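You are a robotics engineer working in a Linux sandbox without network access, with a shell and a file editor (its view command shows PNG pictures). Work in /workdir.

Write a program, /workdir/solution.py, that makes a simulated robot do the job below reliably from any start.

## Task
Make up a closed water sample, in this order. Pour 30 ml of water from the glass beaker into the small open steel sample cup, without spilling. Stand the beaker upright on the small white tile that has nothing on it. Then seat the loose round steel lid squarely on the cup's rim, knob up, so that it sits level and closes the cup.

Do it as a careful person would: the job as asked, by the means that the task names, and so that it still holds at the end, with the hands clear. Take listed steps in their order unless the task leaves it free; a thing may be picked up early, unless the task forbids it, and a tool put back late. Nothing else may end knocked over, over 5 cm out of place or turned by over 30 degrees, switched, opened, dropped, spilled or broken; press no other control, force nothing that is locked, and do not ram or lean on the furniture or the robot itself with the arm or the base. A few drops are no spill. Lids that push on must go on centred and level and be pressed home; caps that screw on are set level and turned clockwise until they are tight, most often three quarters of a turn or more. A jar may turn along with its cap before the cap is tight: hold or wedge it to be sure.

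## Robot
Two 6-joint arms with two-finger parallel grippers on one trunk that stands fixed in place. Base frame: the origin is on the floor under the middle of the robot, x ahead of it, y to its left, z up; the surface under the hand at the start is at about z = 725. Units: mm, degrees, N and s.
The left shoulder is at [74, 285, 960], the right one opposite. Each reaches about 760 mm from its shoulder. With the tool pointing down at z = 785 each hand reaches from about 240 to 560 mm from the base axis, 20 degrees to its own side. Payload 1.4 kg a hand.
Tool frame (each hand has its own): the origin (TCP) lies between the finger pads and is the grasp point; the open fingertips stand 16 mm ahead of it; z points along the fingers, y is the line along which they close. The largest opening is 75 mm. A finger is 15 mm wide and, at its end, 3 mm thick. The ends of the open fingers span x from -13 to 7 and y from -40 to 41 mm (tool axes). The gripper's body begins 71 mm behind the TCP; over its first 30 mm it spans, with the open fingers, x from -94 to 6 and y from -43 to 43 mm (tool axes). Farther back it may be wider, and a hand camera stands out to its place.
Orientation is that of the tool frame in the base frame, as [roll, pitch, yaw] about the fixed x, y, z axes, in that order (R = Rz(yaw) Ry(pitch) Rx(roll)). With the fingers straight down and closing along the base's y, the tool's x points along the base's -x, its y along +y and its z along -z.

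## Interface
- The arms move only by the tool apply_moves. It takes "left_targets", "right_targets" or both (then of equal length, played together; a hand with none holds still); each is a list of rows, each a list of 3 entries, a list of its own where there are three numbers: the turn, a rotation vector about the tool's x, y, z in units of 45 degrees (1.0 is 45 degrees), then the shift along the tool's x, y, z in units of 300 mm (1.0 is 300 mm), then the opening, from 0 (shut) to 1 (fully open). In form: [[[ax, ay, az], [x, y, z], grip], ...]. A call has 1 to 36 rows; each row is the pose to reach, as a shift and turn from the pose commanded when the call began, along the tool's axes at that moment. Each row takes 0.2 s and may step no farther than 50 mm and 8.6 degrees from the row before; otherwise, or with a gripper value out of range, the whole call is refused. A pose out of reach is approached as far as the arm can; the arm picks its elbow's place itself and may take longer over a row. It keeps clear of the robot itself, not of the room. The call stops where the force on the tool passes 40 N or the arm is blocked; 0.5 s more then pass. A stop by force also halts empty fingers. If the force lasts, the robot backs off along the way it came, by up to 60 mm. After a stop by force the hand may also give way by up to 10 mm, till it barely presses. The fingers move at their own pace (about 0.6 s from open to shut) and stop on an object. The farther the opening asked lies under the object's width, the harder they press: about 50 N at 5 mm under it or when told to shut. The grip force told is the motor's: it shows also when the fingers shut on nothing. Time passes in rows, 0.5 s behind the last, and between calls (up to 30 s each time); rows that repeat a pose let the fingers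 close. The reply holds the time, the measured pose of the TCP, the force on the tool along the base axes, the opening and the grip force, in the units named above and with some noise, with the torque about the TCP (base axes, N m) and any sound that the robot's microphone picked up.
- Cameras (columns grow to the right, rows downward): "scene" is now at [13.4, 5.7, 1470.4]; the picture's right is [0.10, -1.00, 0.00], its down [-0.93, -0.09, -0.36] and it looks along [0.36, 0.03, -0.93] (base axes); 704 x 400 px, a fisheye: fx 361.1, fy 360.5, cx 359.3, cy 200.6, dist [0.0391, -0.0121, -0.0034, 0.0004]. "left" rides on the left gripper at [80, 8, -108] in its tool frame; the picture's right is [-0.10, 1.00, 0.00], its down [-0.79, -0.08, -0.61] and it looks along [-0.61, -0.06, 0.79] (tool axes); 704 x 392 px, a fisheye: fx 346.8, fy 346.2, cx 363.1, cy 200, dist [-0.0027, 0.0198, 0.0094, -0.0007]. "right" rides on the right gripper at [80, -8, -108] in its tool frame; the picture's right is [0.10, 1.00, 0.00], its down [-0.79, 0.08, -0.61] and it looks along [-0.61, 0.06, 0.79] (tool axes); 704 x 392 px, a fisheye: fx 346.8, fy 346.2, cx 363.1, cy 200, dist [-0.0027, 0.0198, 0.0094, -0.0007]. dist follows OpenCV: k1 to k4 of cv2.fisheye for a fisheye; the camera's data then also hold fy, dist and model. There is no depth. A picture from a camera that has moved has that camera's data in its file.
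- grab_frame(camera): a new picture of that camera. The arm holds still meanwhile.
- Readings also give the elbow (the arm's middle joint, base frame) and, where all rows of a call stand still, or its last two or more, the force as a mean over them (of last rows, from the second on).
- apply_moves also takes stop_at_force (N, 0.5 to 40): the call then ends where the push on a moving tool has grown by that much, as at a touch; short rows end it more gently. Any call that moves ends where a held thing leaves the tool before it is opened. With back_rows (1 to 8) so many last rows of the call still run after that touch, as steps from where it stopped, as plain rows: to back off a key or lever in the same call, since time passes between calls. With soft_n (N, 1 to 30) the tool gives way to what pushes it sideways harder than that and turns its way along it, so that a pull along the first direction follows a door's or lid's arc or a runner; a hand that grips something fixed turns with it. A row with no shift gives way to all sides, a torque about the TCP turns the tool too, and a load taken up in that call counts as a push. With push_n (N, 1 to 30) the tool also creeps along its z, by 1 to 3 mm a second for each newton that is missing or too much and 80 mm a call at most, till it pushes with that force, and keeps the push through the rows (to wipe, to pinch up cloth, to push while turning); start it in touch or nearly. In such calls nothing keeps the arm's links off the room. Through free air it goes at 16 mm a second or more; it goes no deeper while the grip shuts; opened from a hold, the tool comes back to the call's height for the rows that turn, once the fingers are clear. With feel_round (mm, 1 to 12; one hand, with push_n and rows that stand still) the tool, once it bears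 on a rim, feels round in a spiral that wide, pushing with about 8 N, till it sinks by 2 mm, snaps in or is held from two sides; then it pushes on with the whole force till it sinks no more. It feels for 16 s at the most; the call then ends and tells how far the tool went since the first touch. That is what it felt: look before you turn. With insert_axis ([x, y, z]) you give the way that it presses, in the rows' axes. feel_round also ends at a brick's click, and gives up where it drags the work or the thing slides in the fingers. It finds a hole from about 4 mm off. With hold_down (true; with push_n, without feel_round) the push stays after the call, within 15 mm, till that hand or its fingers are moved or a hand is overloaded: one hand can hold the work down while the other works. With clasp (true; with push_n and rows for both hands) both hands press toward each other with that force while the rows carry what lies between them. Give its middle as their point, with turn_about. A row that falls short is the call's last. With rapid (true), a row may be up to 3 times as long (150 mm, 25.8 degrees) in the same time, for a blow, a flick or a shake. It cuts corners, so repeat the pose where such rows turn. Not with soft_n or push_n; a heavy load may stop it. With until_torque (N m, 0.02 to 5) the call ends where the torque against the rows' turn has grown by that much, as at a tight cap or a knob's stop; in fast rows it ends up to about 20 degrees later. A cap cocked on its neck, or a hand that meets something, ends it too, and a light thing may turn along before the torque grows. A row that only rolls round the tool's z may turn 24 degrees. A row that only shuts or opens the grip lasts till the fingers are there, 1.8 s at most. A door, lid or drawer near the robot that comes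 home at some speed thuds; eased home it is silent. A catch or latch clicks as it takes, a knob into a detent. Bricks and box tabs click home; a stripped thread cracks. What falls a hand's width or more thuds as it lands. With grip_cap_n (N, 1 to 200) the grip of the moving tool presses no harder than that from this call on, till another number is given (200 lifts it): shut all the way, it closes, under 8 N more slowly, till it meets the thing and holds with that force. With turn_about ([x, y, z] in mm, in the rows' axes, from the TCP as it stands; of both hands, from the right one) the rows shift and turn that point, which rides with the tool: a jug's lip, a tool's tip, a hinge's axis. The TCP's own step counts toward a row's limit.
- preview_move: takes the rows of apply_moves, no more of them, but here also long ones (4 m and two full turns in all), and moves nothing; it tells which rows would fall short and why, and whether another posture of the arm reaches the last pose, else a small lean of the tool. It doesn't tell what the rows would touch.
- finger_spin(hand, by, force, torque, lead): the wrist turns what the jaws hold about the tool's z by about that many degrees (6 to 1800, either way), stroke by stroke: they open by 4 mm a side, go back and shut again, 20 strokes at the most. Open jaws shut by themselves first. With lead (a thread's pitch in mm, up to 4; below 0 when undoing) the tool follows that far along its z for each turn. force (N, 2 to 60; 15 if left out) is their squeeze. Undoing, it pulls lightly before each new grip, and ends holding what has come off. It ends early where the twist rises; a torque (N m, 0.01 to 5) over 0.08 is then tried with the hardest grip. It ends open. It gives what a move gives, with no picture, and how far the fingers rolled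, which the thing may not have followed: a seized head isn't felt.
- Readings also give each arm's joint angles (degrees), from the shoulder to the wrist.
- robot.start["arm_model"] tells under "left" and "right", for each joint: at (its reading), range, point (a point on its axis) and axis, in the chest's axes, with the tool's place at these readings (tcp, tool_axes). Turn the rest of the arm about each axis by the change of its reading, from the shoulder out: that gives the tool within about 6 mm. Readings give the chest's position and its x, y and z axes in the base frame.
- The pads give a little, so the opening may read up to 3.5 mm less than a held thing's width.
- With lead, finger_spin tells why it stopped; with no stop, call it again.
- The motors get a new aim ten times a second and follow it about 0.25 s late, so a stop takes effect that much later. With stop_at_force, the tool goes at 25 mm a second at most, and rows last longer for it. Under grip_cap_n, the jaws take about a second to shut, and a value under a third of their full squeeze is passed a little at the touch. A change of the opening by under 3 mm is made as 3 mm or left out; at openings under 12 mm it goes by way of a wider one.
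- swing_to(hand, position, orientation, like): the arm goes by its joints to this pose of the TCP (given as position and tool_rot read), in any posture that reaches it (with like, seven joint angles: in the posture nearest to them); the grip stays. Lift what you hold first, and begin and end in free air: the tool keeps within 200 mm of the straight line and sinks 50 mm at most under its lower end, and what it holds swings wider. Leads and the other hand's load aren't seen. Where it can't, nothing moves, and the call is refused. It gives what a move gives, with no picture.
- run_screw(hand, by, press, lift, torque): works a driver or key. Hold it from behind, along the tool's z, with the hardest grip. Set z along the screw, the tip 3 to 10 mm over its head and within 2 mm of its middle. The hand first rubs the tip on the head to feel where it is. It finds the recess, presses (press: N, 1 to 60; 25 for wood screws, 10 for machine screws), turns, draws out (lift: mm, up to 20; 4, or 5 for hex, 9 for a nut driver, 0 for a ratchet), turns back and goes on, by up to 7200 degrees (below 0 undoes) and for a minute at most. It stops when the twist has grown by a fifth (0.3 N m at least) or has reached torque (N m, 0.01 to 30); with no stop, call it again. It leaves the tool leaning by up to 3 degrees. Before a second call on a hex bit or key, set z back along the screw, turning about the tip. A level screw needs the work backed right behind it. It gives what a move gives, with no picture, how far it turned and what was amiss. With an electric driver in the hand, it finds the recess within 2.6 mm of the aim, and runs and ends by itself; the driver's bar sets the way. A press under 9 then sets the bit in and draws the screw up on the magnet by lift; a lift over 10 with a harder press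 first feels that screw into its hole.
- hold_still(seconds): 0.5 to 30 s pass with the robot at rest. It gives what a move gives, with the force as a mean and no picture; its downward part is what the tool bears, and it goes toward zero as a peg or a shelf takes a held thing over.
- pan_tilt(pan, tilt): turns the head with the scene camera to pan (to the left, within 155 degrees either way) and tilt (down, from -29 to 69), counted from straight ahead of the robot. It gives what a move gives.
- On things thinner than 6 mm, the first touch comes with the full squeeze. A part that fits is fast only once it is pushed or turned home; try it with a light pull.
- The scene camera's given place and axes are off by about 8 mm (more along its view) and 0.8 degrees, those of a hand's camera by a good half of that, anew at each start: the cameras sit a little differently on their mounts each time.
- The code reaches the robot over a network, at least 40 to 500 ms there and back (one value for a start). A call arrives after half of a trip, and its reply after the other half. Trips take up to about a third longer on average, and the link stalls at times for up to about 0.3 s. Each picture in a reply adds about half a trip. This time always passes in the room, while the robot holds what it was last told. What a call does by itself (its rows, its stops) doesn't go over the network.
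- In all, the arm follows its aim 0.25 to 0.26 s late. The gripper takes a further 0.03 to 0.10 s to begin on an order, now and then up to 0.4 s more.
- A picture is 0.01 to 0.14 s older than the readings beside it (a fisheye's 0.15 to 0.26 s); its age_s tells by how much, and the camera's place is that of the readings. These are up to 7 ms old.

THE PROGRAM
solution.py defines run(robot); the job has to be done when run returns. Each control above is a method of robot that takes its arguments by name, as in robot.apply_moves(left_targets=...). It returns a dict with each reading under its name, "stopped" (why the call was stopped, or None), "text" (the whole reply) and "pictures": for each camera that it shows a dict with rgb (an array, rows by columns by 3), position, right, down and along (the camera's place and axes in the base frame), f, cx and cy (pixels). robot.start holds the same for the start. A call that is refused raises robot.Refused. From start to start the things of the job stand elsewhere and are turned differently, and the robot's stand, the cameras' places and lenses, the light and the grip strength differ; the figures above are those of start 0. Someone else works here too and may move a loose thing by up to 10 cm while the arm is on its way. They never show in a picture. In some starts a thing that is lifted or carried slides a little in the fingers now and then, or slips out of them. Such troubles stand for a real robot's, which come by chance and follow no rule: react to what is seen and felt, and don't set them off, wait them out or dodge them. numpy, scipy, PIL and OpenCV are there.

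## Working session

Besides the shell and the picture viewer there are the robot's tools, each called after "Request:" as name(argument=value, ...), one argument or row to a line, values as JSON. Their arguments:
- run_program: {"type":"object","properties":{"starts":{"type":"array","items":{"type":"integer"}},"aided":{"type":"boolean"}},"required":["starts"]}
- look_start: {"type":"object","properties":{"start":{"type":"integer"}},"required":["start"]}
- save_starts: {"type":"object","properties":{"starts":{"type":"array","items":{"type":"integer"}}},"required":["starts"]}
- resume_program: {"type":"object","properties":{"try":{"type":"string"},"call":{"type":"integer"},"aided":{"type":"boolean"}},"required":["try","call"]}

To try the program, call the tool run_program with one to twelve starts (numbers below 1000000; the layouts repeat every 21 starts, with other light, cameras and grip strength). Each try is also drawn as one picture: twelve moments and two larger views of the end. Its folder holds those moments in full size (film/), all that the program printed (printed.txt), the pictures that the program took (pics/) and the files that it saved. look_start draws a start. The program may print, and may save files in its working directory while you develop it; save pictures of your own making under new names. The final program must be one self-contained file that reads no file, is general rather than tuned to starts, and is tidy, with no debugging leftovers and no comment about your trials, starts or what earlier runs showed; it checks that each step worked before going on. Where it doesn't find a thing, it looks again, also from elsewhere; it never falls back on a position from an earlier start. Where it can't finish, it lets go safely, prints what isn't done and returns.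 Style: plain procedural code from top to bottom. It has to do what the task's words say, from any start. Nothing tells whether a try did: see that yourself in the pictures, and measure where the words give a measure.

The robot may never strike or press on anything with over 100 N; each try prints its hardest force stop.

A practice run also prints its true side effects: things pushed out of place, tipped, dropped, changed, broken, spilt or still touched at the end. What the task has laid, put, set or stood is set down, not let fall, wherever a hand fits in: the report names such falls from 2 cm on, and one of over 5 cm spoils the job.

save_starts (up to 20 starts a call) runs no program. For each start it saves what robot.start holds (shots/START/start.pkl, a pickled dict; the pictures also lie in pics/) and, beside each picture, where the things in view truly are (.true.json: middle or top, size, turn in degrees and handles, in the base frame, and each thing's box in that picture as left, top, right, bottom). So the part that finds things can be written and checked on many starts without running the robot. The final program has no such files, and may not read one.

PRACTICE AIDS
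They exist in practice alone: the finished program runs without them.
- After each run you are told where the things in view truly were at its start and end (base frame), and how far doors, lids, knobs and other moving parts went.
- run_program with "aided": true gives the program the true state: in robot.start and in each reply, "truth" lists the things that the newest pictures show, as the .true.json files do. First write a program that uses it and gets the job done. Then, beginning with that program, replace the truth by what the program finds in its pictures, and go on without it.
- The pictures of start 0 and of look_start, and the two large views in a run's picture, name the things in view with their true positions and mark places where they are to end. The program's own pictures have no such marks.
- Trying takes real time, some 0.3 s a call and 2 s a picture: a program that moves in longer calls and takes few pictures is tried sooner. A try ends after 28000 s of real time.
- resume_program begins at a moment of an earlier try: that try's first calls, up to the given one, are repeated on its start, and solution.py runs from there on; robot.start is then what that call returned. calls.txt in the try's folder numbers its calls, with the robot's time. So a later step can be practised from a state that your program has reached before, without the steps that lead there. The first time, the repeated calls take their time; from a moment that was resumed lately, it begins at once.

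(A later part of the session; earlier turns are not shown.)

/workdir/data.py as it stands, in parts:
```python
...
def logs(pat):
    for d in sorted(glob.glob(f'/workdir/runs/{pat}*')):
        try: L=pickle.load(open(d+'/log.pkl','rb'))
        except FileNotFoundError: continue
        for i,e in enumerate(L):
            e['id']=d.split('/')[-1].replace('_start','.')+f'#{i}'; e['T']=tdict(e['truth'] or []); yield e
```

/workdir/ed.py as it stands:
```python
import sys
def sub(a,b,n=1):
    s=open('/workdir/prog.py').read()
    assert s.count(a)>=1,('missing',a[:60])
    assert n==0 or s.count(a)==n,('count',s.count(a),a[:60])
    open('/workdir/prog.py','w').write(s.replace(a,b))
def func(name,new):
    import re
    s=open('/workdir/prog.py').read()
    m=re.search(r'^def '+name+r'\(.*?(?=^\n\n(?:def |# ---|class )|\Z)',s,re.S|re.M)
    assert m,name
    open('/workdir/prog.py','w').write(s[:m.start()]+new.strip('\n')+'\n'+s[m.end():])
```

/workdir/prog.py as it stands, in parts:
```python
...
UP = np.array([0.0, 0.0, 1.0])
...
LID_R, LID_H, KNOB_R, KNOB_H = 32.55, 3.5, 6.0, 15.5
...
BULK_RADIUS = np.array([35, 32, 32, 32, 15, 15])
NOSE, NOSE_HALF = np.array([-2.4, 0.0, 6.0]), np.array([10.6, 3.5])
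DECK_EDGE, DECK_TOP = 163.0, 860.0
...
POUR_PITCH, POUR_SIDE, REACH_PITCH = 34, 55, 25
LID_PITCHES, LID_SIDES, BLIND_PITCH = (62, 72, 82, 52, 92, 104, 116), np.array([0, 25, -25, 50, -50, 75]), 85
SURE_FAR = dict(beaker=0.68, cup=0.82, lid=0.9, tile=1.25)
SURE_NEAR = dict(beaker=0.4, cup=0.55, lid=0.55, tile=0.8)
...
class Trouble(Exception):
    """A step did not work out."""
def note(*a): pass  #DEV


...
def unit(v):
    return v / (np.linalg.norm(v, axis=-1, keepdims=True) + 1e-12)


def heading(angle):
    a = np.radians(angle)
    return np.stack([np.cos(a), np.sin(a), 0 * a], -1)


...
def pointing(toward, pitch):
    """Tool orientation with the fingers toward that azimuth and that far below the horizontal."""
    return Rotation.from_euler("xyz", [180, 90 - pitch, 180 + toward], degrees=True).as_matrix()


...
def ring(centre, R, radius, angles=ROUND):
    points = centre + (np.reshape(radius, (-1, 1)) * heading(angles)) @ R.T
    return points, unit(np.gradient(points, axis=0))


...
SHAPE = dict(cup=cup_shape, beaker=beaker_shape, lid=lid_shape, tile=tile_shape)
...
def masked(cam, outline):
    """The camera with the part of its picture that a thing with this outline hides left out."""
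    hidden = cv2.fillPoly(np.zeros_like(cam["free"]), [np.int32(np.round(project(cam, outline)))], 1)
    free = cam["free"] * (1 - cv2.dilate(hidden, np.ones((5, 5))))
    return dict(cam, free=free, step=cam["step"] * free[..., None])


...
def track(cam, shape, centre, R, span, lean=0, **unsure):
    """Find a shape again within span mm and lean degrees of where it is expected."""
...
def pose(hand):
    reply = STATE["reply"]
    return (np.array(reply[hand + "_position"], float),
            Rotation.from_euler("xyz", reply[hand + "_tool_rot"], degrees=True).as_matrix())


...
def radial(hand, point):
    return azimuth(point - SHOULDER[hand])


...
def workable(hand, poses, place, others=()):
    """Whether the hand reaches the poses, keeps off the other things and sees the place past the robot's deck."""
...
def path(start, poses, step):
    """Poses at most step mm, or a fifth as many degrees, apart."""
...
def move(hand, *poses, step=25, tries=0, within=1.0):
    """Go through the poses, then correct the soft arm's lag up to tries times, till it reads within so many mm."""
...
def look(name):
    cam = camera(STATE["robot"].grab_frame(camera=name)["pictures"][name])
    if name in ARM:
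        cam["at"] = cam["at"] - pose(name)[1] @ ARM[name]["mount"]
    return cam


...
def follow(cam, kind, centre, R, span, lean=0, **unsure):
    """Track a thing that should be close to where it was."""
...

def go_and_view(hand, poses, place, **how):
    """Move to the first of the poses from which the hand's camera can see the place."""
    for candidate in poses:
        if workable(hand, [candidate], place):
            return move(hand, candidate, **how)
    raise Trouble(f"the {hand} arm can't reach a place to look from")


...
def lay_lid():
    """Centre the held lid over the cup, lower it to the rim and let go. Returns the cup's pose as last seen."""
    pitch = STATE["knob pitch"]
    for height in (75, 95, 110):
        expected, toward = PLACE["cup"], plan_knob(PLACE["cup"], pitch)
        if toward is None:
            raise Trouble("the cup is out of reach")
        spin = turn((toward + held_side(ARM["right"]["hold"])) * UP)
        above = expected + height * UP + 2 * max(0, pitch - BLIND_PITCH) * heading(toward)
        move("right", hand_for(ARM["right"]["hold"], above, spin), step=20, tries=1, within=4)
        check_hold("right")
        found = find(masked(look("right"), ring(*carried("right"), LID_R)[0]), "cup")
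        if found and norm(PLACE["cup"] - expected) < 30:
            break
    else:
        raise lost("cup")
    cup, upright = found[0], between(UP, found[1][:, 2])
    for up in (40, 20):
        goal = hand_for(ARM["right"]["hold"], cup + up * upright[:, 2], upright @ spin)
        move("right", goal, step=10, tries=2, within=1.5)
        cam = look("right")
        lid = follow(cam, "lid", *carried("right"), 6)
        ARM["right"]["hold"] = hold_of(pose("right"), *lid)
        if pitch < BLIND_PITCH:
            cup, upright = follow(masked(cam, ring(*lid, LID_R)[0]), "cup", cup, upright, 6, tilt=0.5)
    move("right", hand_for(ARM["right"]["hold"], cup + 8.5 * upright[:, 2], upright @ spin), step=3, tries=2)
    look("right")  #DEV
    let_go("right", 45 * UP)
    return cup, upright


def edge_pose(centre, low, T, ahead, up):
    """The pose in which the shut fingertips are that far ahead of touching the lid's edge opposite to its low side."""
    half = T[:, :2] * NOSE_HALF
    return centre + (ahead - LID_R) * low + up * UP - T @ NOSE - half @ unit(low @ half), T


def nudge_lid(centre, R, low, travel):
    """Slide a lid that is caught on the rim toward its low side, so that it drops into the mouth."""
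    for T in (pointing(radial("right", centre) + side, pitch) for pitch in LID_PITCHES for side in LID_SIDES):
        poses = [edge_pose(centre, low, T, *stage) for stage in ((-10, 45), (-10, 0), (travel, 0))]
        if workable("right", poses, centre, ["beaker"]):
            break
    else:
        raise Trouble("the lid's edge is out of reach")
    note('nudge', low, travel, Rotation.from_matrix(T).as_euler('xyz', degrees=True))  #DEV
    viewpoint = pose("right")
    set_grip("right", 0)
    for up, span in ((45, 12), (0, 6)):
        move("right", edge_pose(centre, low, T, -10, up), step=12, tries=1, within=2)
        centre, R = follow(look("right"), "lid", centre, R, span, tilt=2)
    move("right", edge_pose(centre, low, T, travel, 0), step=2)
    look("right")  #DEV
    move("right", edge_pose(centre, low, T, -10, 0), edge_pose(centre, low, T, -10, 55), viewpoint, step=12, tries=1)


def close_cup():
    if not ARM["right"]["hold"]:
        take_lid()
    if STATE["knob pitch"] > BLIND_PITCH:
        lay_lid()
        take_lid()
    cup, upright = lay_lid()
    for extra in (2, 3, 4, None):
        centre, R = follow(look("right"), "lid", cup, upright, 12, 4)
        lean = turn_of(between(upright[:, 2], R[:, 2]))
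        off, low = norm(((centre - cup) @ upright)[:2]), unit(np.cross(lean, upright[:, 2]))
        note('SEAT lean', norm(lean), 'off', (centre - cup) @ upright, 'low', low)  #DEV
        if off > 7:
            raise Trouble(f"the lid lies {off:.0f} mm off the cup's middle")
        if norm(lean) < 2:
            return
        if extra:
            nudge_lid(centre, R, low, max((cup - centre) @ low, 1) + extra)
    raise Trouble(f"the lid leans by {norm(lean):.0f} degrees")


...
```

Request:
run_program(
  starts=[15,17,20,9],
  aided=true,
)

```text
start 15: the program ran to its end; ended at 765 s after 1089 calls; force stops 0; side effects: none; picture: runs/030_start15/film.png
truly, at the start (base frame, mm): lab beaker middle [343.0, 171.0, 772.0], turned 158.0 degrees; steel sample cup middle [241.0, -90.0, 746.0], turned 66.0 degrees; small white tile middle [463.0, -61.0, 728.0], turned -90.0 degrees; flat cup lid middle [206.0, -237.0, 737.0], turned 76.0 degrees; sixth sample cup rim top [241.0, -90.0, 766.0], turned -49.0 degrees; watch glass middle [490.0, -310.0, 730.0], turned -90.0 degrees; test tube middle [465.0, -462.0, 804.0], turned 161.0 degrees; test tube middle [466.0, -493.0, 804.0], turned 161.0 degrees; test tube middle [500.0, -491.0, 804.0], turned 147.0 degrees; test tube middle [468.0, -523.0, 804.0], turned 161.0 degrees
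truly, at the end (base frame, mm): lab beaker middle [343.0, 171.0, 772.0], turned 158.0 degrees; steel sample cup middle [235.0, -96.0, 746.0], turned 68.0 degrees; small white tile middle [463.0, -61.0, 728.0], turned -90.0 degrees; flat cup lid middle [231.0, -93.0, 778.0], turned 24.0 degrees; sixth sample cup rim top [235.0, -96.0, 766.0], turned -47.0 degrees; test tube middle [465.0, -462.0, 804.0], turned 161.0 degrees; test tube middle [466.0, -493.0, 804.0], turned 161.0 degrees; test tube middle [468.0, -523.0, 804.0], turned 161.0 degrees; test tube middle [500.0, -491.0, 804.0], turned 147.0 degrees; test tube middle [475.0, -583.0, 804.0], turned 110.0 degrees; test tube middle [506.0, -551.0, 804.0], turned 111.0 degrees; test tube rack middle [490.0, -540.0, 762.0], turned -87.0 degrees; test tube middle [507.0, -611.0, 804.0], turned 147.0 degrees; watch glass middle [490.0, -310.0, 730.0], turned -90.0 degrees; napkin pack middle [569.0, 373.0, 776.0], turned -81.0 degrees
truly, parts that move: lab balance tare button slides from 0 (shut) to 2 (open) mm: -0 at the start, -0 to -0 on the way, -0 at the end
close_cup: the lid isn't where it was
0 True
1 True
close_cup: the lid's edge is out of reach
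close_cup: the lid's edge is out of reach
close_cup: the lid's edge is out of reach
close_cup: the lid's edge is out of reach
close_cup: the lid's edge is out of reach
2 False
real 1717 s

start 17: the program ran to its end; ended at 184 s after 168 calls; force stops 0; side effects: none; picture: runs/030_start17/film.png
truly, at the start (base frame, mm): lab beaker middle [438.0, 251.0, 772.0], turned 153.0 degrees; steel sample cup middle [352.0, 78.0, 746.0], turned -31.0 degrees; small white tile middle [638.0, -41.0, 728.0], turned 83.0 degrees; flat cup lid middle [528.0, -245.0, 737.0], turned 156.0 degrees; sixth sample cup rim top [352.0, 78.0, 766.0], turned -146.0 degrees; watch glass middle [640.0, -210.0, 730.0], turned -90.0 degrees; test tube middle [615.0, -363.0, 804.0], turned 161.0 degrees; test tube middle [616.0, -393.0, 804.0], turned 161.0 degrees
truly, at the end (base frame, mm): lab beaker middle [438.0, 251.0, 772.0], turned 153.0 degrees; steel sample cup middle [345.0, 71.0, 746.0], turned -32.0 degrees; small white tile middle [638.0, -41.0, 728.0], turned 83.0 degrees; flat cup lid middle [346.0, 71.0, 776.0], turned -154.0 degrees; sixth sample cup rim top [345.0, 71.0, 766.0], turned -147.0 degrees; test tube middle [616.0, -393.0, 804.0], turned 161.0 degrees; test tube middle [618.0, -423.0, 804.0], turned 161.0 degrees; test tube middle [615.0, -363.0, 804.0], turned 161.0 degrees; test tube middle [625.0, -483.0, 804.0], turned 110.0 degrees; test tube middle [650.0, -391.0, 804.0], turned 147.0 degrees
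truly, parts that move: top drawer slides from 0 (shut) to 455 (open) mm: 0 at the start, 0 to 0 on the way, 0 at the end; second drawer slides from 0 (shut) to 455 (open) mm: 0 at the start, 0 to 0 on the way, 0 at the end; lab balance tare button slides from 0 (shut) to 2 (open) mm: -0 at the start, -0 to -0 on the way, -0 at the end
close_cup: the lid isn't where it was
0 True
1 True
2 True
real 428 s

start 20: the program ran to its end; ended at 338 s after 226 calls; force stops 0; side effects: none; picture: runs/030_start20/film.png
truly, at the start (base frame, mm): lab beaker middle [392.0, 169.0, 772.0], turned 28.0 degrees; steel sample cup middle [351.0, 65.0, 746.0], turned -15.0 degrees; small white tile middle [573.0, -59.0, 728.0], turned -101.0 degrees; flat cup lid middle [342.0, -251.0, 737.0], turned 44.0 degrees; sixth sample cup rim top [351.0, 65.0, 766.0], turned -130.0 degrees; watch glass middle [590.0, -310.0, 730.0], turned -90.0 degrees; test tube middle [565.0, -463.0, 804.0], turned 161.0 degrees
truly, at the end (base frame, mm): lab beaker middle [392.0, 169.0, 772.0], turned 28.0 degrees; steel sample cup middle [340.0, 52.0, 746.0], turned -17.0 degrees; small white tile middle [573.0, -59.0, 728.0], turned -101.0 degrees; flat cup lid middle [340.0, 52.0, 776.0], turned 78.0 degrees; sixth sample cup rim top [340.0, 52.0, 766.0], turned -132.0 degrees; test tube middle [565.0, -463.0, 804.0], turned 161.0 degrees; test tube middle [566.0, -493.0, 804.0], turned 161.0 degrees; test tube middle [568.0, -523.0, 804.0], turned 161.0 degrees; test tube middle [600.0, -491.0, 804.0], turned 147.0 degrees; test tube middle [575.0, -583.0, 804.0], turned 110.0 degrees; test tube middle [606.0, -551.0, 804.0], turned 111.0 degrees; test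 tube rack middle [590.0, -540.0, 762.0], turned -87.0 degrees; test tube middle [607.0, -611.0, 804.0], turned 147.0 degrees; watch glass middle [590.0, -310.0, 730.0], turned -90.0 degrees
truly, parts that move: top drawer slides from 0 (shut) to 455 (open) mm: 0 at the start, 0 to 0 on the way, 0 at the end; second drawer slides from 0 (shut) to 455 (open) mm: 0 at the start, 0 to 0 on the way, 0 at the end; lab balance tare button slides from 0 (shut) to 2 (open) mm: -0 at the start, -0 to -0 on the way, -0 at the end
0 True
1 True
close_cup: the lid isn't where it was
2 True
real 661 s

start 9: the program ran to its end; ended at 146 s after 134 calls; force stops 0; side effects: none; picture: runs/030_start9/film.png
truly, at the start (base frame, mm): lab beaker middle [369.0, 9.0, 772.0], turned -116.0 degrees; steel sample cup middle [484.0, -182.0, 746.0], turned 123.0 degrees; small white tile middle [613.0, -140.0, 728.0], turned -90.0 degrees; flat cup lid middle [470.0, -282.0, 737.0], turned 0.0 degrees; sixth sample cup rim top [484.0, -182.0, 766.0], turned 8.0 degrees; watch glass middle [590.0, -360.0, 730.0], turned -90.0 degrees; test tube middle [565.0, -513.0, 804.0], turned 161.0 degrees; test tube middle [566.0, -543.0, 804.0], turned 161.0 degrees
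truly, at the end (base frame, mm): lab beaker middle [369.0, 9.0, 772.0], turned -116.0 degrees; steel sample cup middle [476.0, -185.0, 746.0], turned 122.0 degrees; small white tile middle [613.0, -140.0, 728.0], turned -90.0 degrees; flat cup lid middle [475.0, -186.0, 776.0], turned 13.0 degrees; sixth sample cup rim top [476.0, -185.0, 766.0], turned 7.0 degrees; test tube middle [565.0, -513.0, 804.0], turned 161.0 degrees; test tube middle [566.0, -543.0, 804.0], turned 161.0 degrees; test tube middle [568.0, -573.0, 804.0], turned 161.0 degrees; test tube middle [600.0, -541.0, 804.0], turned 147.0 degrees; test tube middle [575.0, -633.0, 804.0], turned 110.0 degrees; watch glass middle [590.0, -360.0, 730.0], turned -90.0 degrees; test tube middle [606.0, -601.0, 804.0], turned 111.0 degrees; test tube rack middle [590.0, -590.0, 762.0], turned -87.0 degrees
truly, parts that move: top drawer slides from 0 (shut) to 455 (open) mm: 0 at the start, 0 to 0 on the way, 0 at the end; lab balance tare button slides from 0 (shut) to 2 (open) mm: -0 at the start, -0 to -0 on the way, -0 at the end; second drawer slides from 0 (shut) to 455 (open) mm: 0 at the start, 0 to 0 on the way, 0 at the end; lab balance side door slides from 0 (shut) to 108 (open) mm: 0 at the start, 0 to 0 on the way, 0 at the end
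0 True
1 True
2 True
real 348 s
```

```bash
cd /workdir; cat > t_lid.py <<'E'
import numpy as np, data,sys
np.set_printoptions(precision=1,suppress=True,linewidth=170)
for pat in sys.argv[1:]:
  line='';run=None
  for e in data.logs(pat):
    if e['tag'] not in('lay_lid','close_cup','nudge_lid'): continue
    T=e['T']; r=e['id'].split('#')[0]
    if r!=run: print(line); print('==',r); run=r; line=''
    if 'lid' in T and 'cup' in T:
        d=np.array(T['lid']['centre'])-T['cup']['centre']-[0,0,30]
        if d[2]<12: line+=' | %s%s %d,%d,%d/%d'%(e['tag'][0],e['id'].split('#')[1],*d,T['lid']['tilt'])
    for n in e['notes']:
        if n[0]=='SEAT lean': line+=' cup %s lean %.1f off %s low %s'%(T['cup']['centre'][:2] if 'cup' in T else '',n[1],n[3],n[5][:2]); print(line); line=''
        if n[0]=='nudge': line+=' nudge %.1f %s'%(n[2],n[3].round())
        if n[0]=='TROUBLE': print(line,'TROUBLE',n[1]); line=''
E
python3 t_lid.py 030
```

```text
== 030.15
 | l19 0,6,4/5 | l29 -2,3,5/0 | c30 -1,2,2/4 cup [241.0, -90.0] lean 3.3 off [0.7 0.8 5.6] low [ 0.7 -0.8]
 nudge 3.0 [-180.  -26. -177.] | n31 -1,2,2/4 | n32 -1,2,2/4 | n33 0,0,0/0 | c34 0,0,0/0 cup [241.0, -90.0] lean 0.3 off [ 2.3 -1.1  3.4] low [-0.3  1. ]
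 | l44 -5,1,4/2 | l54 -1,3,3/1 | c55 0,2,2/4 cup [238.0, -92.0] lean 3.0 off [1.2 1.7 5.7] low [ 0.1 -1. ]
 nudge 3.6 [ 180.   -2. -152.] | n56 0,2,2/4 | n57 0,2,2/4 | n58 0,0,0/0 | c59 0,0,0/0 cup [238.0, -92.0] lean 0.5 off [ 2.2 -1.4  3.4] low [-0.2  1. ]
 | l69 -5,4,6/5 | l79 -5,4,5/4 | c80 -3,3,2/5 cup [235.0, -95.0] lean 5.9 off [1.1 0.1 5.5] low [ 1.  -0.2]
 TROUBLE the lid's edge is out of reach
 | l92 -4,3,6/5 | l102 -4,4,5/2 | c103 -4,4,2/5 cup [235.0, -95.0] lean 4.6 off [0.3 1.5 6.2] low [ 1.  -0.3]
 TROUBLE the lid's edge is out of reach
 | l115 -3,5,4/4 | l125 -5,4,4/4 | c126 -4,4,2/5 cup [236.0, -96.0] lean 7.3 off [0.6 1.7 5.2] low [ 1.  -0.2]
 TROUBLE the lid's edge is out of reach
 | l138 -3,2,6/2 | l148 -4,3,4/2 | c149 -3,2,2/4 cup [235.0, -95.0] lean 3.7 off [1.1 0.2 6.4] low [ 1.  -0.3]
 TROUBLE the lid's edge is out of reach
 | l161 -4,3,5/2 | l171 -5,3,5/4 | c172 -4,3,2/5 cup [235.0, -96.0] lean 6.0 off [ 1.  -0.2  5.7] low [ 1.  -0.1]
 TROUBLE the lid's edge is out of reach

== 030.17
 | l17 0,1,6/1 | c18 0,0,0/0 cup [352.0, 78.0] lean 0.7 off [1.8 0.7 2.8] low [-1.  -0.1]
 | l28 1,-1,3/0 | c29 0,0,2/3 cup [350.0, 75.0] lean 4.2 off [0.5 1.3 5. ] low [-0.9  0.5]
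 nudge 3.0 [ 180.   28. -126.] | n30 0,0,2/3 | n31 0,0,2/3 | n32 0,0,0/0 | c33 0,0,0/0 cup [350.0, 75.0] lean 0.6 off [-0.5  1.6  2.7] low [-1.   0.1]
 | l43 2,-1,6/1 | c44 1,0,0/0 cup [345.0, 71.0] lean 0.7 off [1.  2.3 3. ] low [-1.  -0.1]

== 030.20
 | l12 1,0,7/0 | c13 1,0,0/0 cup [351.0, 65.0] lean 0.6 off [ 1.3 -0.8  2.2] low [-1.   0.2]
 | l23 -1,-3,4/1 | c24 -1,-3,2/4 cup [348.0, 60.0] lean 3.6 off [-0.5 -2.5  4.6] low [-0.1  1. ]
 nudge 4.4 [ 180.   28. -129.] | n25 -1,-3,2/4 | n26 -1,-3,2/4 | n27 -1,-3,2/4 | c28 -1,-2,2/4 cup [348.0, 60.0] lean 3.7 off [-1.2 -2.2  3.9] low [-0.1  1. ]
 nudge 5.0 [ 180.   28. -128.] | n29 -1,-2,2/4 | n30 -1,-2,2/4 | n31 -1,0,0/0 | c32 -1,0,0/0 cup [348.0, 60.0] lean 0.7 off [-1.6  1.5  1.7] low [-1.  -0.2]
 | l42 0,-1,5/1 | c43 0,0,1/3 cup [343.0, 56.0] lean 3.1 off [ 0.6 -0.6  3.8] low [0.3 0.9]
 nudge 3.0 [ 180.   28. -128.] | n44 0,0,1/3 | n45 0,0,1/3 TROUBLE the lid isn't where it was
 | l57 0,0,6/1 | c58 0,0,0/0 cup [340.0, 52.0] lean 0.6 off [1.  0.1 2.1] low [-1.  -0.3]

== 030.9
 | l14 0,0,8/0 | c15 1,0,0/0 cup [484.0, -182.0] lean 0.2 off [1.4 1.6 2.2] low [-0.8  0.6]
 | l25 -2,-1,4/0 | c26 -1,-1,0/0 cup [482.0, -183.0] lean 0.4 off [-1.3  1.3  2.6] low [1.  0.1]
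 | l36 -1,-1,7/0 | c37 -1,-1,0/0 cup [476.0, -185.0] lean 0.3 off [0.7 1.  2.5] low [ 0.8 -0.7]
```

```bash
cd /workdir; grep -E '^knob|^find|^hold|TROUBLE|SHORT' runs/030_start15/notes.txt | head -40 | cut -c1-150; for s in 15 17 20; do echo == $s; grep -B5 -m1 "TROUBLE the lid isn" runs/030_start$s/notes.txt | cut -c1-170; done; python3 sheet.py 030_start20 "i in (25,26,27,44,45,46)" 3 0.7; cp view/s.png view/s1.png; python3 sheet.py 030_start15 "i in (30,31,32,33,59,80)" 3 0.7
```

```text
find lid [ 198.9 -227.7  729.6] [ 1.3 -0.3  0. ] 0.93
knob 2.5 116
TROUBLE the lid isn't where it was
find lid [ 199.  -299.1  727.2] [-0.4 -0.8  0. ] 0.79
find lid [ 213.4 -303.   728.6] [-2.  -0.3  0. ] 0.80
knob -1.1 104
hold [-3.3  0.1 25.9] [ 0.1  0.7 -0.1] [ 0.5 -0.1  0. ] 9.8
hold [-3.1 -1.  26.1] [ 0.2 -1.   0.3] [ 0.  -0.8  0. ] 9.8
find cup [226.3 -79.9 766. ] [5.1 4.3 0. ] 0.88
find lid [229.8 -78.8 775.8] [8.8 2.9 0. ] 0.86
knob 52.5 92
hold [-2.5 -0.8 25.2] [ 0.6  0.3 -0.3] [-0.3  0.8 -0. ] 9.9
hold [-2.5 -0.8 25.3] [-0.  -0.   0.1] [0.2 0.  0. ] 9.9
find cup [225.3 -81.8 767.2] [3.9 1.  0. ] 0.73
find lid [229.5 -83.  772.9] [4.1 3.  0. ] 0.92
knob 52.0 92
hold [ 0.3 -0.7 26.7] [-0.2 -0.   0.1] [-0.2 -0.1 -0. ] 9.8
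hold [ 0.6 -1.  26.6] [ 0.3 -0.3 -0.1] [-0.   0.3 -0. ] 9.8
find cup [222.9 -83.  767.4] [ 4.8 -1.1  0. ] 0.76
find lid [223.7 -85.  775.5] [5.5 6.8 0. ] 0.83
knob 27.7 92
hold [-0.9 -0.1 24.8] [ 0.4 -0.3 -0.7] [0.  0.6 0. ] 10.4
hold [-1.3 -0.8 24.9] [-0.4 -0.7  0.2] [-0.2 -0.2 -0. ] 10.4
find cup [223.1 -83.8 767. ] [4.4 1.3 0. ] 0.74
find lid [227.8 -84.8 773.1] [4.1 3.  0. ] 0.92
knob 27.1 92
hold [-2.9 -0.2 26.2] [-0.6 -0.3  0.1] [ 0.1 -0.3  0. ] 10.1
hold [-2.2 -0.6 26. ] [ 0.7 -0.4 -0.2] [-0.2  0.2 -0. ] 9.9
find cup [219.1 -86.1 767.4] [ 5.4 -3.8  0. ] 0.79
find lid [218.5 -82.8 773.4] [7.4 4.2 0. ] 0.85
knob 28.9 104
hold [-4.9 -0.3 23.4] [-0.4 -0.8 -0.8] [ 0.   0.4 -0. ] 10.4
hold [-4.9 -0.8 23.6] [ 0.  -0.5  0.2] [ 0.3 -0.3  0. ] 10.4
find cup [217.7 -87.3 766.8] [ 5.5 -2.6  0. ] 0.92
TROUBLE the lid's edge is out of reach
find lid [220.  -85.8 776.5] [6.8 6.3 0. ] 0.81
knob 28.2 104
hold [-6.5 -1.  30.6] [-2.  -1.5  3.7] [-0.5  0.1 -0. ] 9.8
hold [-6.4 -1.5 30.5] [ 0.1 -0.5 -0.1] [-0.4  0.  -0. ] 9.8
find cup [217.9 -87.6 767.1] [ 5.1 -3.3  0. ] 0.95
== 15
find lid [ 198.9 -227.7  729.6] [ 1.3 -0.3  0. ] 0.93
knob 2.5 116
   move right [ 203.4 -229.   800. ] err [-0.4 -0.1  1.3] [ 0.  -0.2  0.1] F [0.8, 0.2, -0.4] w 75.0
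#6 call 35 t=27.9 right take_lid | lid=[219,-305,737]/0/77
  follow lid [ 192.9 -241.3  717.9] [-1.2 -0.6  0. ] 0.16
TROUBLE the lid isn't where it was
== 17
find lid [ 535.2 -239.4  736. ] [ 1.3 -3.3  0. ] 0.86
knob 7.3 62
   move right [ 526.1 -241.6  805.8] err [-0.5 -0.6  0.3] [ 0.1  0.1 -0.1] F [4.0, 1.0, -0.5] w 74.9
#4 call 15 t=17.2 right take_lid | lid=[486,-193,737]/0/164
  follow lid [ 544.5 -227.5  738. ] [-1.  -5.7  0. ] 0.07
TROUBLE the lid isn't where it was
== 20
#44 call 170 t=250.8 right nudge_lid | 
  follow lid [346.8  60.2 773.5] [-2.   0.2  0. ] 0.70
   move right [323.7   8.8 772. ] err [1.3 1.1 2.1] [ 0.  -0.3 -0.4] F [-2.0, -1.3, 1.9] w 0.0
#45 call 173 t=254.8 right nudge_lid | 
  follow lid [344.   57.6 774.1] [-1.7 -0.   0. ] 0.27
TROUBLE the lid isn't where it was
```

View /workdir/view/s1.png

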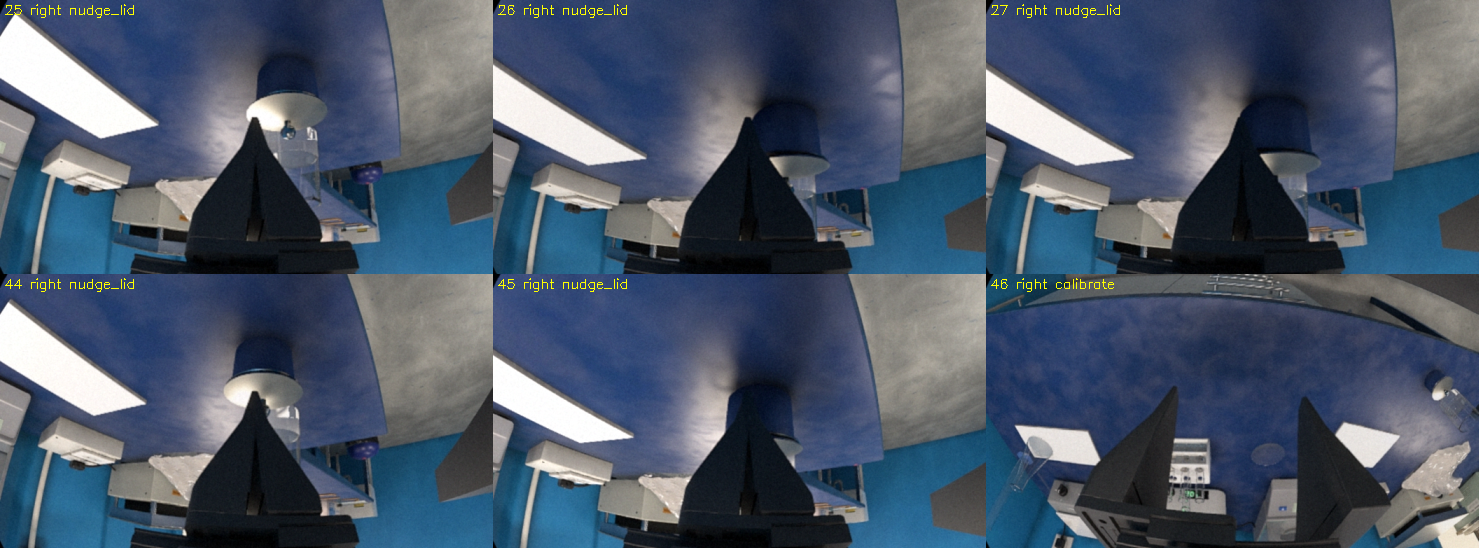

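View /workdir/view/s.png

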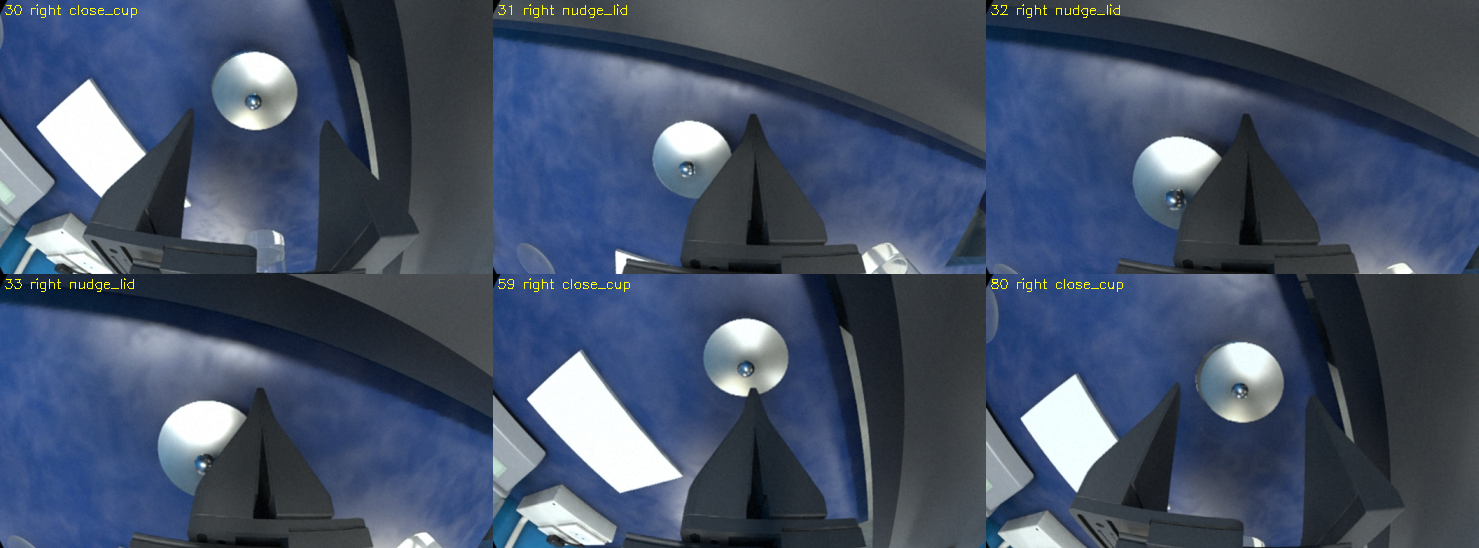

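```bash
cd /workdir; cat > /tmp/e.py <<'E'
import sys; sys.path.insert(0,'/workdir')
from ed import *
sub("NOSE, NOSE_HALF = np.array([-2.4, 0.0, 6.0]), np.array([10.6, 3.5])","FINGERTIP, FINGERTIP_HALF = np.array([-2.4, 39.0, 6.0]), np.array([10.6, 1.5])")
sub("np.array([0, 25, -25, 50, -50, 75]), 85","np.array([0, 25, -25, 50, -50, 75]), 95")
sub("2 * max(0, pitch - BLIND_PITCH) * heading(toward)","1.5 * max(0, pitch - 75) * heading(toward)")
sub('''        if pitch < BLIND_PITCH:
            cup, upright = follow(masked(cam, ring(*lid, LID_R)[0]), "cup", cup, upright, 6, tilt=0.5)
''','''        cup, upright = glimpse(masked(cam, ring(*lid, LID_R)[0]), "cup", cup, upright)
''')
sub('''def go_and_view(hand''','''def glimpse(cam, kind, centre, R):
    """Refine the pose of a thing that is partly hidden, if enough of it shows."""
    seen, turned, quality = track(cam, SHAPE[kind], centre, R, 5, shift=4, tilt=0.5)
    note('  glimpse', kind, seen - centre, '%.2f' % quality)  #DEV
    return (seen, turned) if quality > 0.6 * SURE_NEAR[kind] else (centre, R)


def go_and_view(hand''')
func('edge_pose','''
def edge_pose(centre, low, T, ahead, up):
    """The pose in which an open fingertip is that far ahead of touching the lid's edge opposite to its low side."""
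    tip, half = FINGERTIP * [1, -np.sign(low @ T[:, 1]), 1], T[:, :2] * FINGERTIP_HALF
    return centre + (ahead - LID_R) * low + up * UP - T @ tip - half @ unit(low @ half), T
''')
func('nudge_lid','''
def nudge_lid(centre, R, low, travel):
    """Slide a lid that is caught on the rim toward its low side, so that it drops into the mouth."""
    for T in (pointing(radial("right", centre) + side, pitch) for pitch in LID_PITCHES for side in LID_SIDES):
        poses = [edge_pose(centre, low, T, *stage) for stage in ((-5, 55), (-5, 0), (travel, 0))]
        if workable("right", poses, centre, ["beaker"]):
            break
    else:
        raise Trouble("the lid's edge is out of reach")
    note('nudge', low, travel, Rotation.from_matrix(T).as_euler('xyz', degrees=True))  #DEV
    viewpoint = pose("right")
    move("right", poses[0], step=12, tries=1, within=3)
    centre, R = follow(look("right"), "lid", centre, R, 12, 2.5, tilt=2)
    move("right", edge_pose(centre, low, T, -5, 24), step=10, tries=2, within=1.5)
    centre, R = glimpse(look("right"), "lid", centre, R)
    move("right", edge_pose(centre, low, T, -5, 0), step=6, tries=1, within=1.5)
    look("right")  #DEV
    move("right", edge_pose(centre, low, T, travel, 0), step=2)
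    look("right")  #DEV
    move("right", edge_pose(centre, low, T, -5, 0), step=4)
    move("right", poses[0], viewpoint, step=10, tries=1)
''')
sub("for extra in (2, 3, 4, None):","for extra in (3, 4, 5, None):")
E
python3 /tmp/e.py; grep -n -B14 -m1 "TROUBLE the beaker isn" runs/027_start12/notes.txt | cut -c1-170; echo; grep -n -B12 "TROUBLE the beaker isn" runs/027_start12/notes.txt | tail -14| cut -c1-170; echo; grep -B8 -A16 "TROUBLE" runs/027_start14/notes.txt | cut -c1-170
```

```text
55-  follow beaker [514.1 195.2 825. ] [4.6 9.1 0. ] 0.43
56-hold [-34.2  -1.3 -29.2] [-1.6 -1.   3.5] [-1.3  2.5 -0. ] 69.1
57-   move left [500.4 204.9 765.4] err [ 1.1 -0.2  1.6] [0.2 0.1 0.3] F [-0.5, 0.0, 0.9] w 69.1
58-press [ 5.7 -0.8 -6. ] [-4.3, 1.4, 4.8] None ["left joints allow a turn about the tool's z of: [90.0, -140.0]"]
59-   move left [506.3 193.2 906.8] err [-0.6 -2.3 -6.7] [ 0.3 -0.2  0.1] F [3.7, 0.0, 0.7] w 75.0
60-#15 call 89 t=84.8 left look_down | beaker=[504,197,772]/0/135
61-find beaker [470.2 212.  796.6] [-2.7  3.6  0. ] 0.57
62-#16 call 90 t=84.8 left see_beaker | 
63-spout -160 lead 0.002
64-  follow beaker [492.6 208.4 757.9] [-0.4  3.9  0. ] 0.37
65-   move left [446.3 222.8 903.3] err [2.8 2.6 6.6] [-0.6 -0.5 -0.3] F [5.2, -1.5, -0.7] w 75.0
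66-#17 call 93 t=89.2 left see_beaker | 
67-spout -104 lead 0.020
68-  follow beaker [502.8 207.6 743.3] [-2.9 -4.2  0. ] 0.10
69:TROUBLE the beaker isn't where it was

--
298-#64 call 240 t=296.1 left look_down | 
299-find beaker [672.9 199.7 804.9] [-0.3 -0.4  0. ] 0.24
300-   move left [516.1 196.5 906.8] err [-2.2  1.3 -3.1] [-0.   0.7  0.4] F [3.1, 0.4, -1.0] w 75.0
301-#65 call 243 t=298.6 left look_down | 
302-find beaker [513.2 205.3 817.4] [1.6 3.7 0. ] 0.53
303-#66 call 244 t=298.6 left see_beaker | 
304-spout -46 lead 0.065
305-  follow beaker [513.5 205.2 817. ] [1.3 3.3 0. ] 0.49
306-   move left [489.3 216.  903.3] err [-1.   2.7  1.7] [-0.2  0.9 -0.3] F [5.5, -0.9, -0.2] w 75.0
307-#67 call 247 t=302.6 left see_beaker | 
308-spout -46 lead 0.106
309-  follow beaker [525.7 207.2 806.2] [7.2 1.4 0. ] 0.14
310:TROUBLE the beaker isn't where it was

  follow beaker [441.1 154.1 809.8] [-3.6  3.8  0. ] 0.45
   move left [407.2 178.3 767.4] err [ 0.3 -0.3  0.8] [ 0.  -0.4 -0. ] F [-0.3, -0.4, 1.9] w 75.0
#20 call 71 t=111.4 left grasp_beaker | 
  follow beaker [442.2 153.4 810.2] [-3.   4.4  0. ] 0.44
   move left [423.1 164.9 767.9] err [0.2 0.3 0.9] [-0.2 -0.4 -0.1] F [-1.6, -0.2, 0.5] w 75.0
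#21 call 76 t=115.7 left grasp_beaker | 
  follow beaker [441.  151.9 811.5] [-3.4  3.2  0. ] 0.42
   move left [437.8 150.  768.6] err [ 0.3 -0.7  0.1] [-0.   0.1 -0.1] F [-1.2, 0.9, 1.7] w 75.0
TROUBLE the left arm was stopped: stopped in row 9 (left hand): the held thing left the tool; the commanded pose is now the measured one
   move right [ 250. -430. 1000.] err [-0.1  0.8  0.2] [0.2 0.1 0.1] F [2.1, -2.7, 2.2] w 75.0
#22 call 82 t=124.4 right calibrate | beaker=[429,151,772]/0/83
mount right [ 0.2  0.3 -0.1] 0.85
   move left [ 250.  430. 1000.] err [-0.1  2.8 -2.2] [0.2 0.8 0. ] F [-1.8, -2.1, -2.8] w 75.0
#23 call 87 t=133.2 left calibrate | 
mount left [-0.2 -0.1  0.1] 0.68
   move left [432.2 147.  906.8] err [-1.7 -3.  -2.8] [ 0.5  0.1 -0.1] F [-7.6, 3.9, -2.7] w 75.0
#24 call 90 t=137.4 left look_down | 
find beaker [425.1 152.6 814.8] [-4.2 -1.6  0. ] 0.63
#25 call 91 t=137.4 left see_beaker | 
spout -92 lead 0.073
  follow beaker [425.2 152.4 814.7] [-6.6 -2.2  0. ] 0.53
   move left [403.4 167.4 903.3] err [1.3 1.6 4.9] [-1.  -0.8  0. ] F [0.0, -0.5, -0.8] w 75.0
#26 call 94 t=141.6 left see_beaker | 
spout -92 lead 0.140
  follow beaker [424.1 157.  814.9] [-1.   2.2  0. ] 0.53
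```

```bash
cd /workdir; cat draw.py | head -30; sed -n 285,300p runs/027_start12/notes.txt | cut -c1-170; python3 sheet.py 027_start12 "i in (15,17,64,65,67,70)" 3 1.0 "(100,0,604,392)"
```

```text
from prog import *
from sheet import sheet,lab
def draw(cam,curves,size=330,m=14,text=''):
    uv=project(cam,np.concatenate([p[0] for p in curves]))
    lo=np.maximum(uv.min(0).astype(int)-m,0);hi=uv.max(0).astype(int)+m
    im=np.clip(cam['rgb'][lo[1]:hi[1],lo[0]:hi[0],::-1],0,255).astype(np.uint8)
    sc=size/max(im.shape); im=cv2.resize(im,None,fx=sc,fy=sc,interpolation=cv2.INTER_CUBIC)
    for p in uv: cv2.circle(im,tuple(np.round((p-lo+.5)*sc-.5).astype(int)),1,(0,0,255),-1)
    return lab(im,text)
def setup(e):
    STATE['reply']=e['r']; ARM.update(e['arm']); PLACE.update(e['place'])
    cam=camera(e['pic'])
    if e['cam'] in ARM: cam['at']=cam['at']-pose(e['cam'])[1]@ARM[e['cam']]['mount']
    return cam
np.set_printoptions(precision=1,suppress=True,linewidth=200)
   spot off [-19.    2.9   4.9]
   move left [473.  247.2 843.5] err [0.6 7.5 3.3] [ 1.8  0.2 -0.3] F [4.3, -0.9, -2.7] w 68.5
   move left [511.6 205.5 870. ] err [0.7 0.  0.7] [ 0.1 -0.1 -0.1] F [-5.8, 2.1, -0.9] w 68.5
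   move left [511.6 205.5 759.7] err [-0.9  0.3 -0.7] [-0.1  0.2 -0.1] F [1.0, 0.0, 0.7] w 68.5
press [  6.9  -1.1 -10.3] [-3.6, 1.5, 3.1] None ["left joints allow a turn about the tool's z of: [130.0, -100.0]"]
TROUBLE the tile is out of reach
   move right [ 250. -430. 1000.] err [-3.2 -0.9  2.2] [ 0.1 -0.3  0.4] F [0.4, 0.3, -1.0] w 75.0
#62 call 234 t=284.6 right calibrate | beaker=[514,199,772]/0/137
mount right [ 0.2 -0.2 -0.1] 0.85
   move left [ 250.  430. 1000.] err [-0.2  3.2 -1.6] [ 0.8  0.9 -0.3] F [-4.0, -3.5, -2.5] w 75.0
#63 call 237 t=291.2 left calibrate | 
mount left [-0.5 -0.3 -0.2] 0.79
   move left [516.1 196.5 906.8] err [ 4.3 -5.1 12.2] [-0.6 -2.2  0.2] F [15.2, -3.0, 1.1] w 75.0
#64 call 240 t=296.1 left look_down | 
find beaker [672.9 199.7 804.9] [-0.3 -0.4  0. ] 0.24
   move left [516.1 196.5 906.8] err [-2.2  1.3 -3.1] [-0.   0.7  0.4] F [3.1, 0.4, -1.0] w 75.0
```

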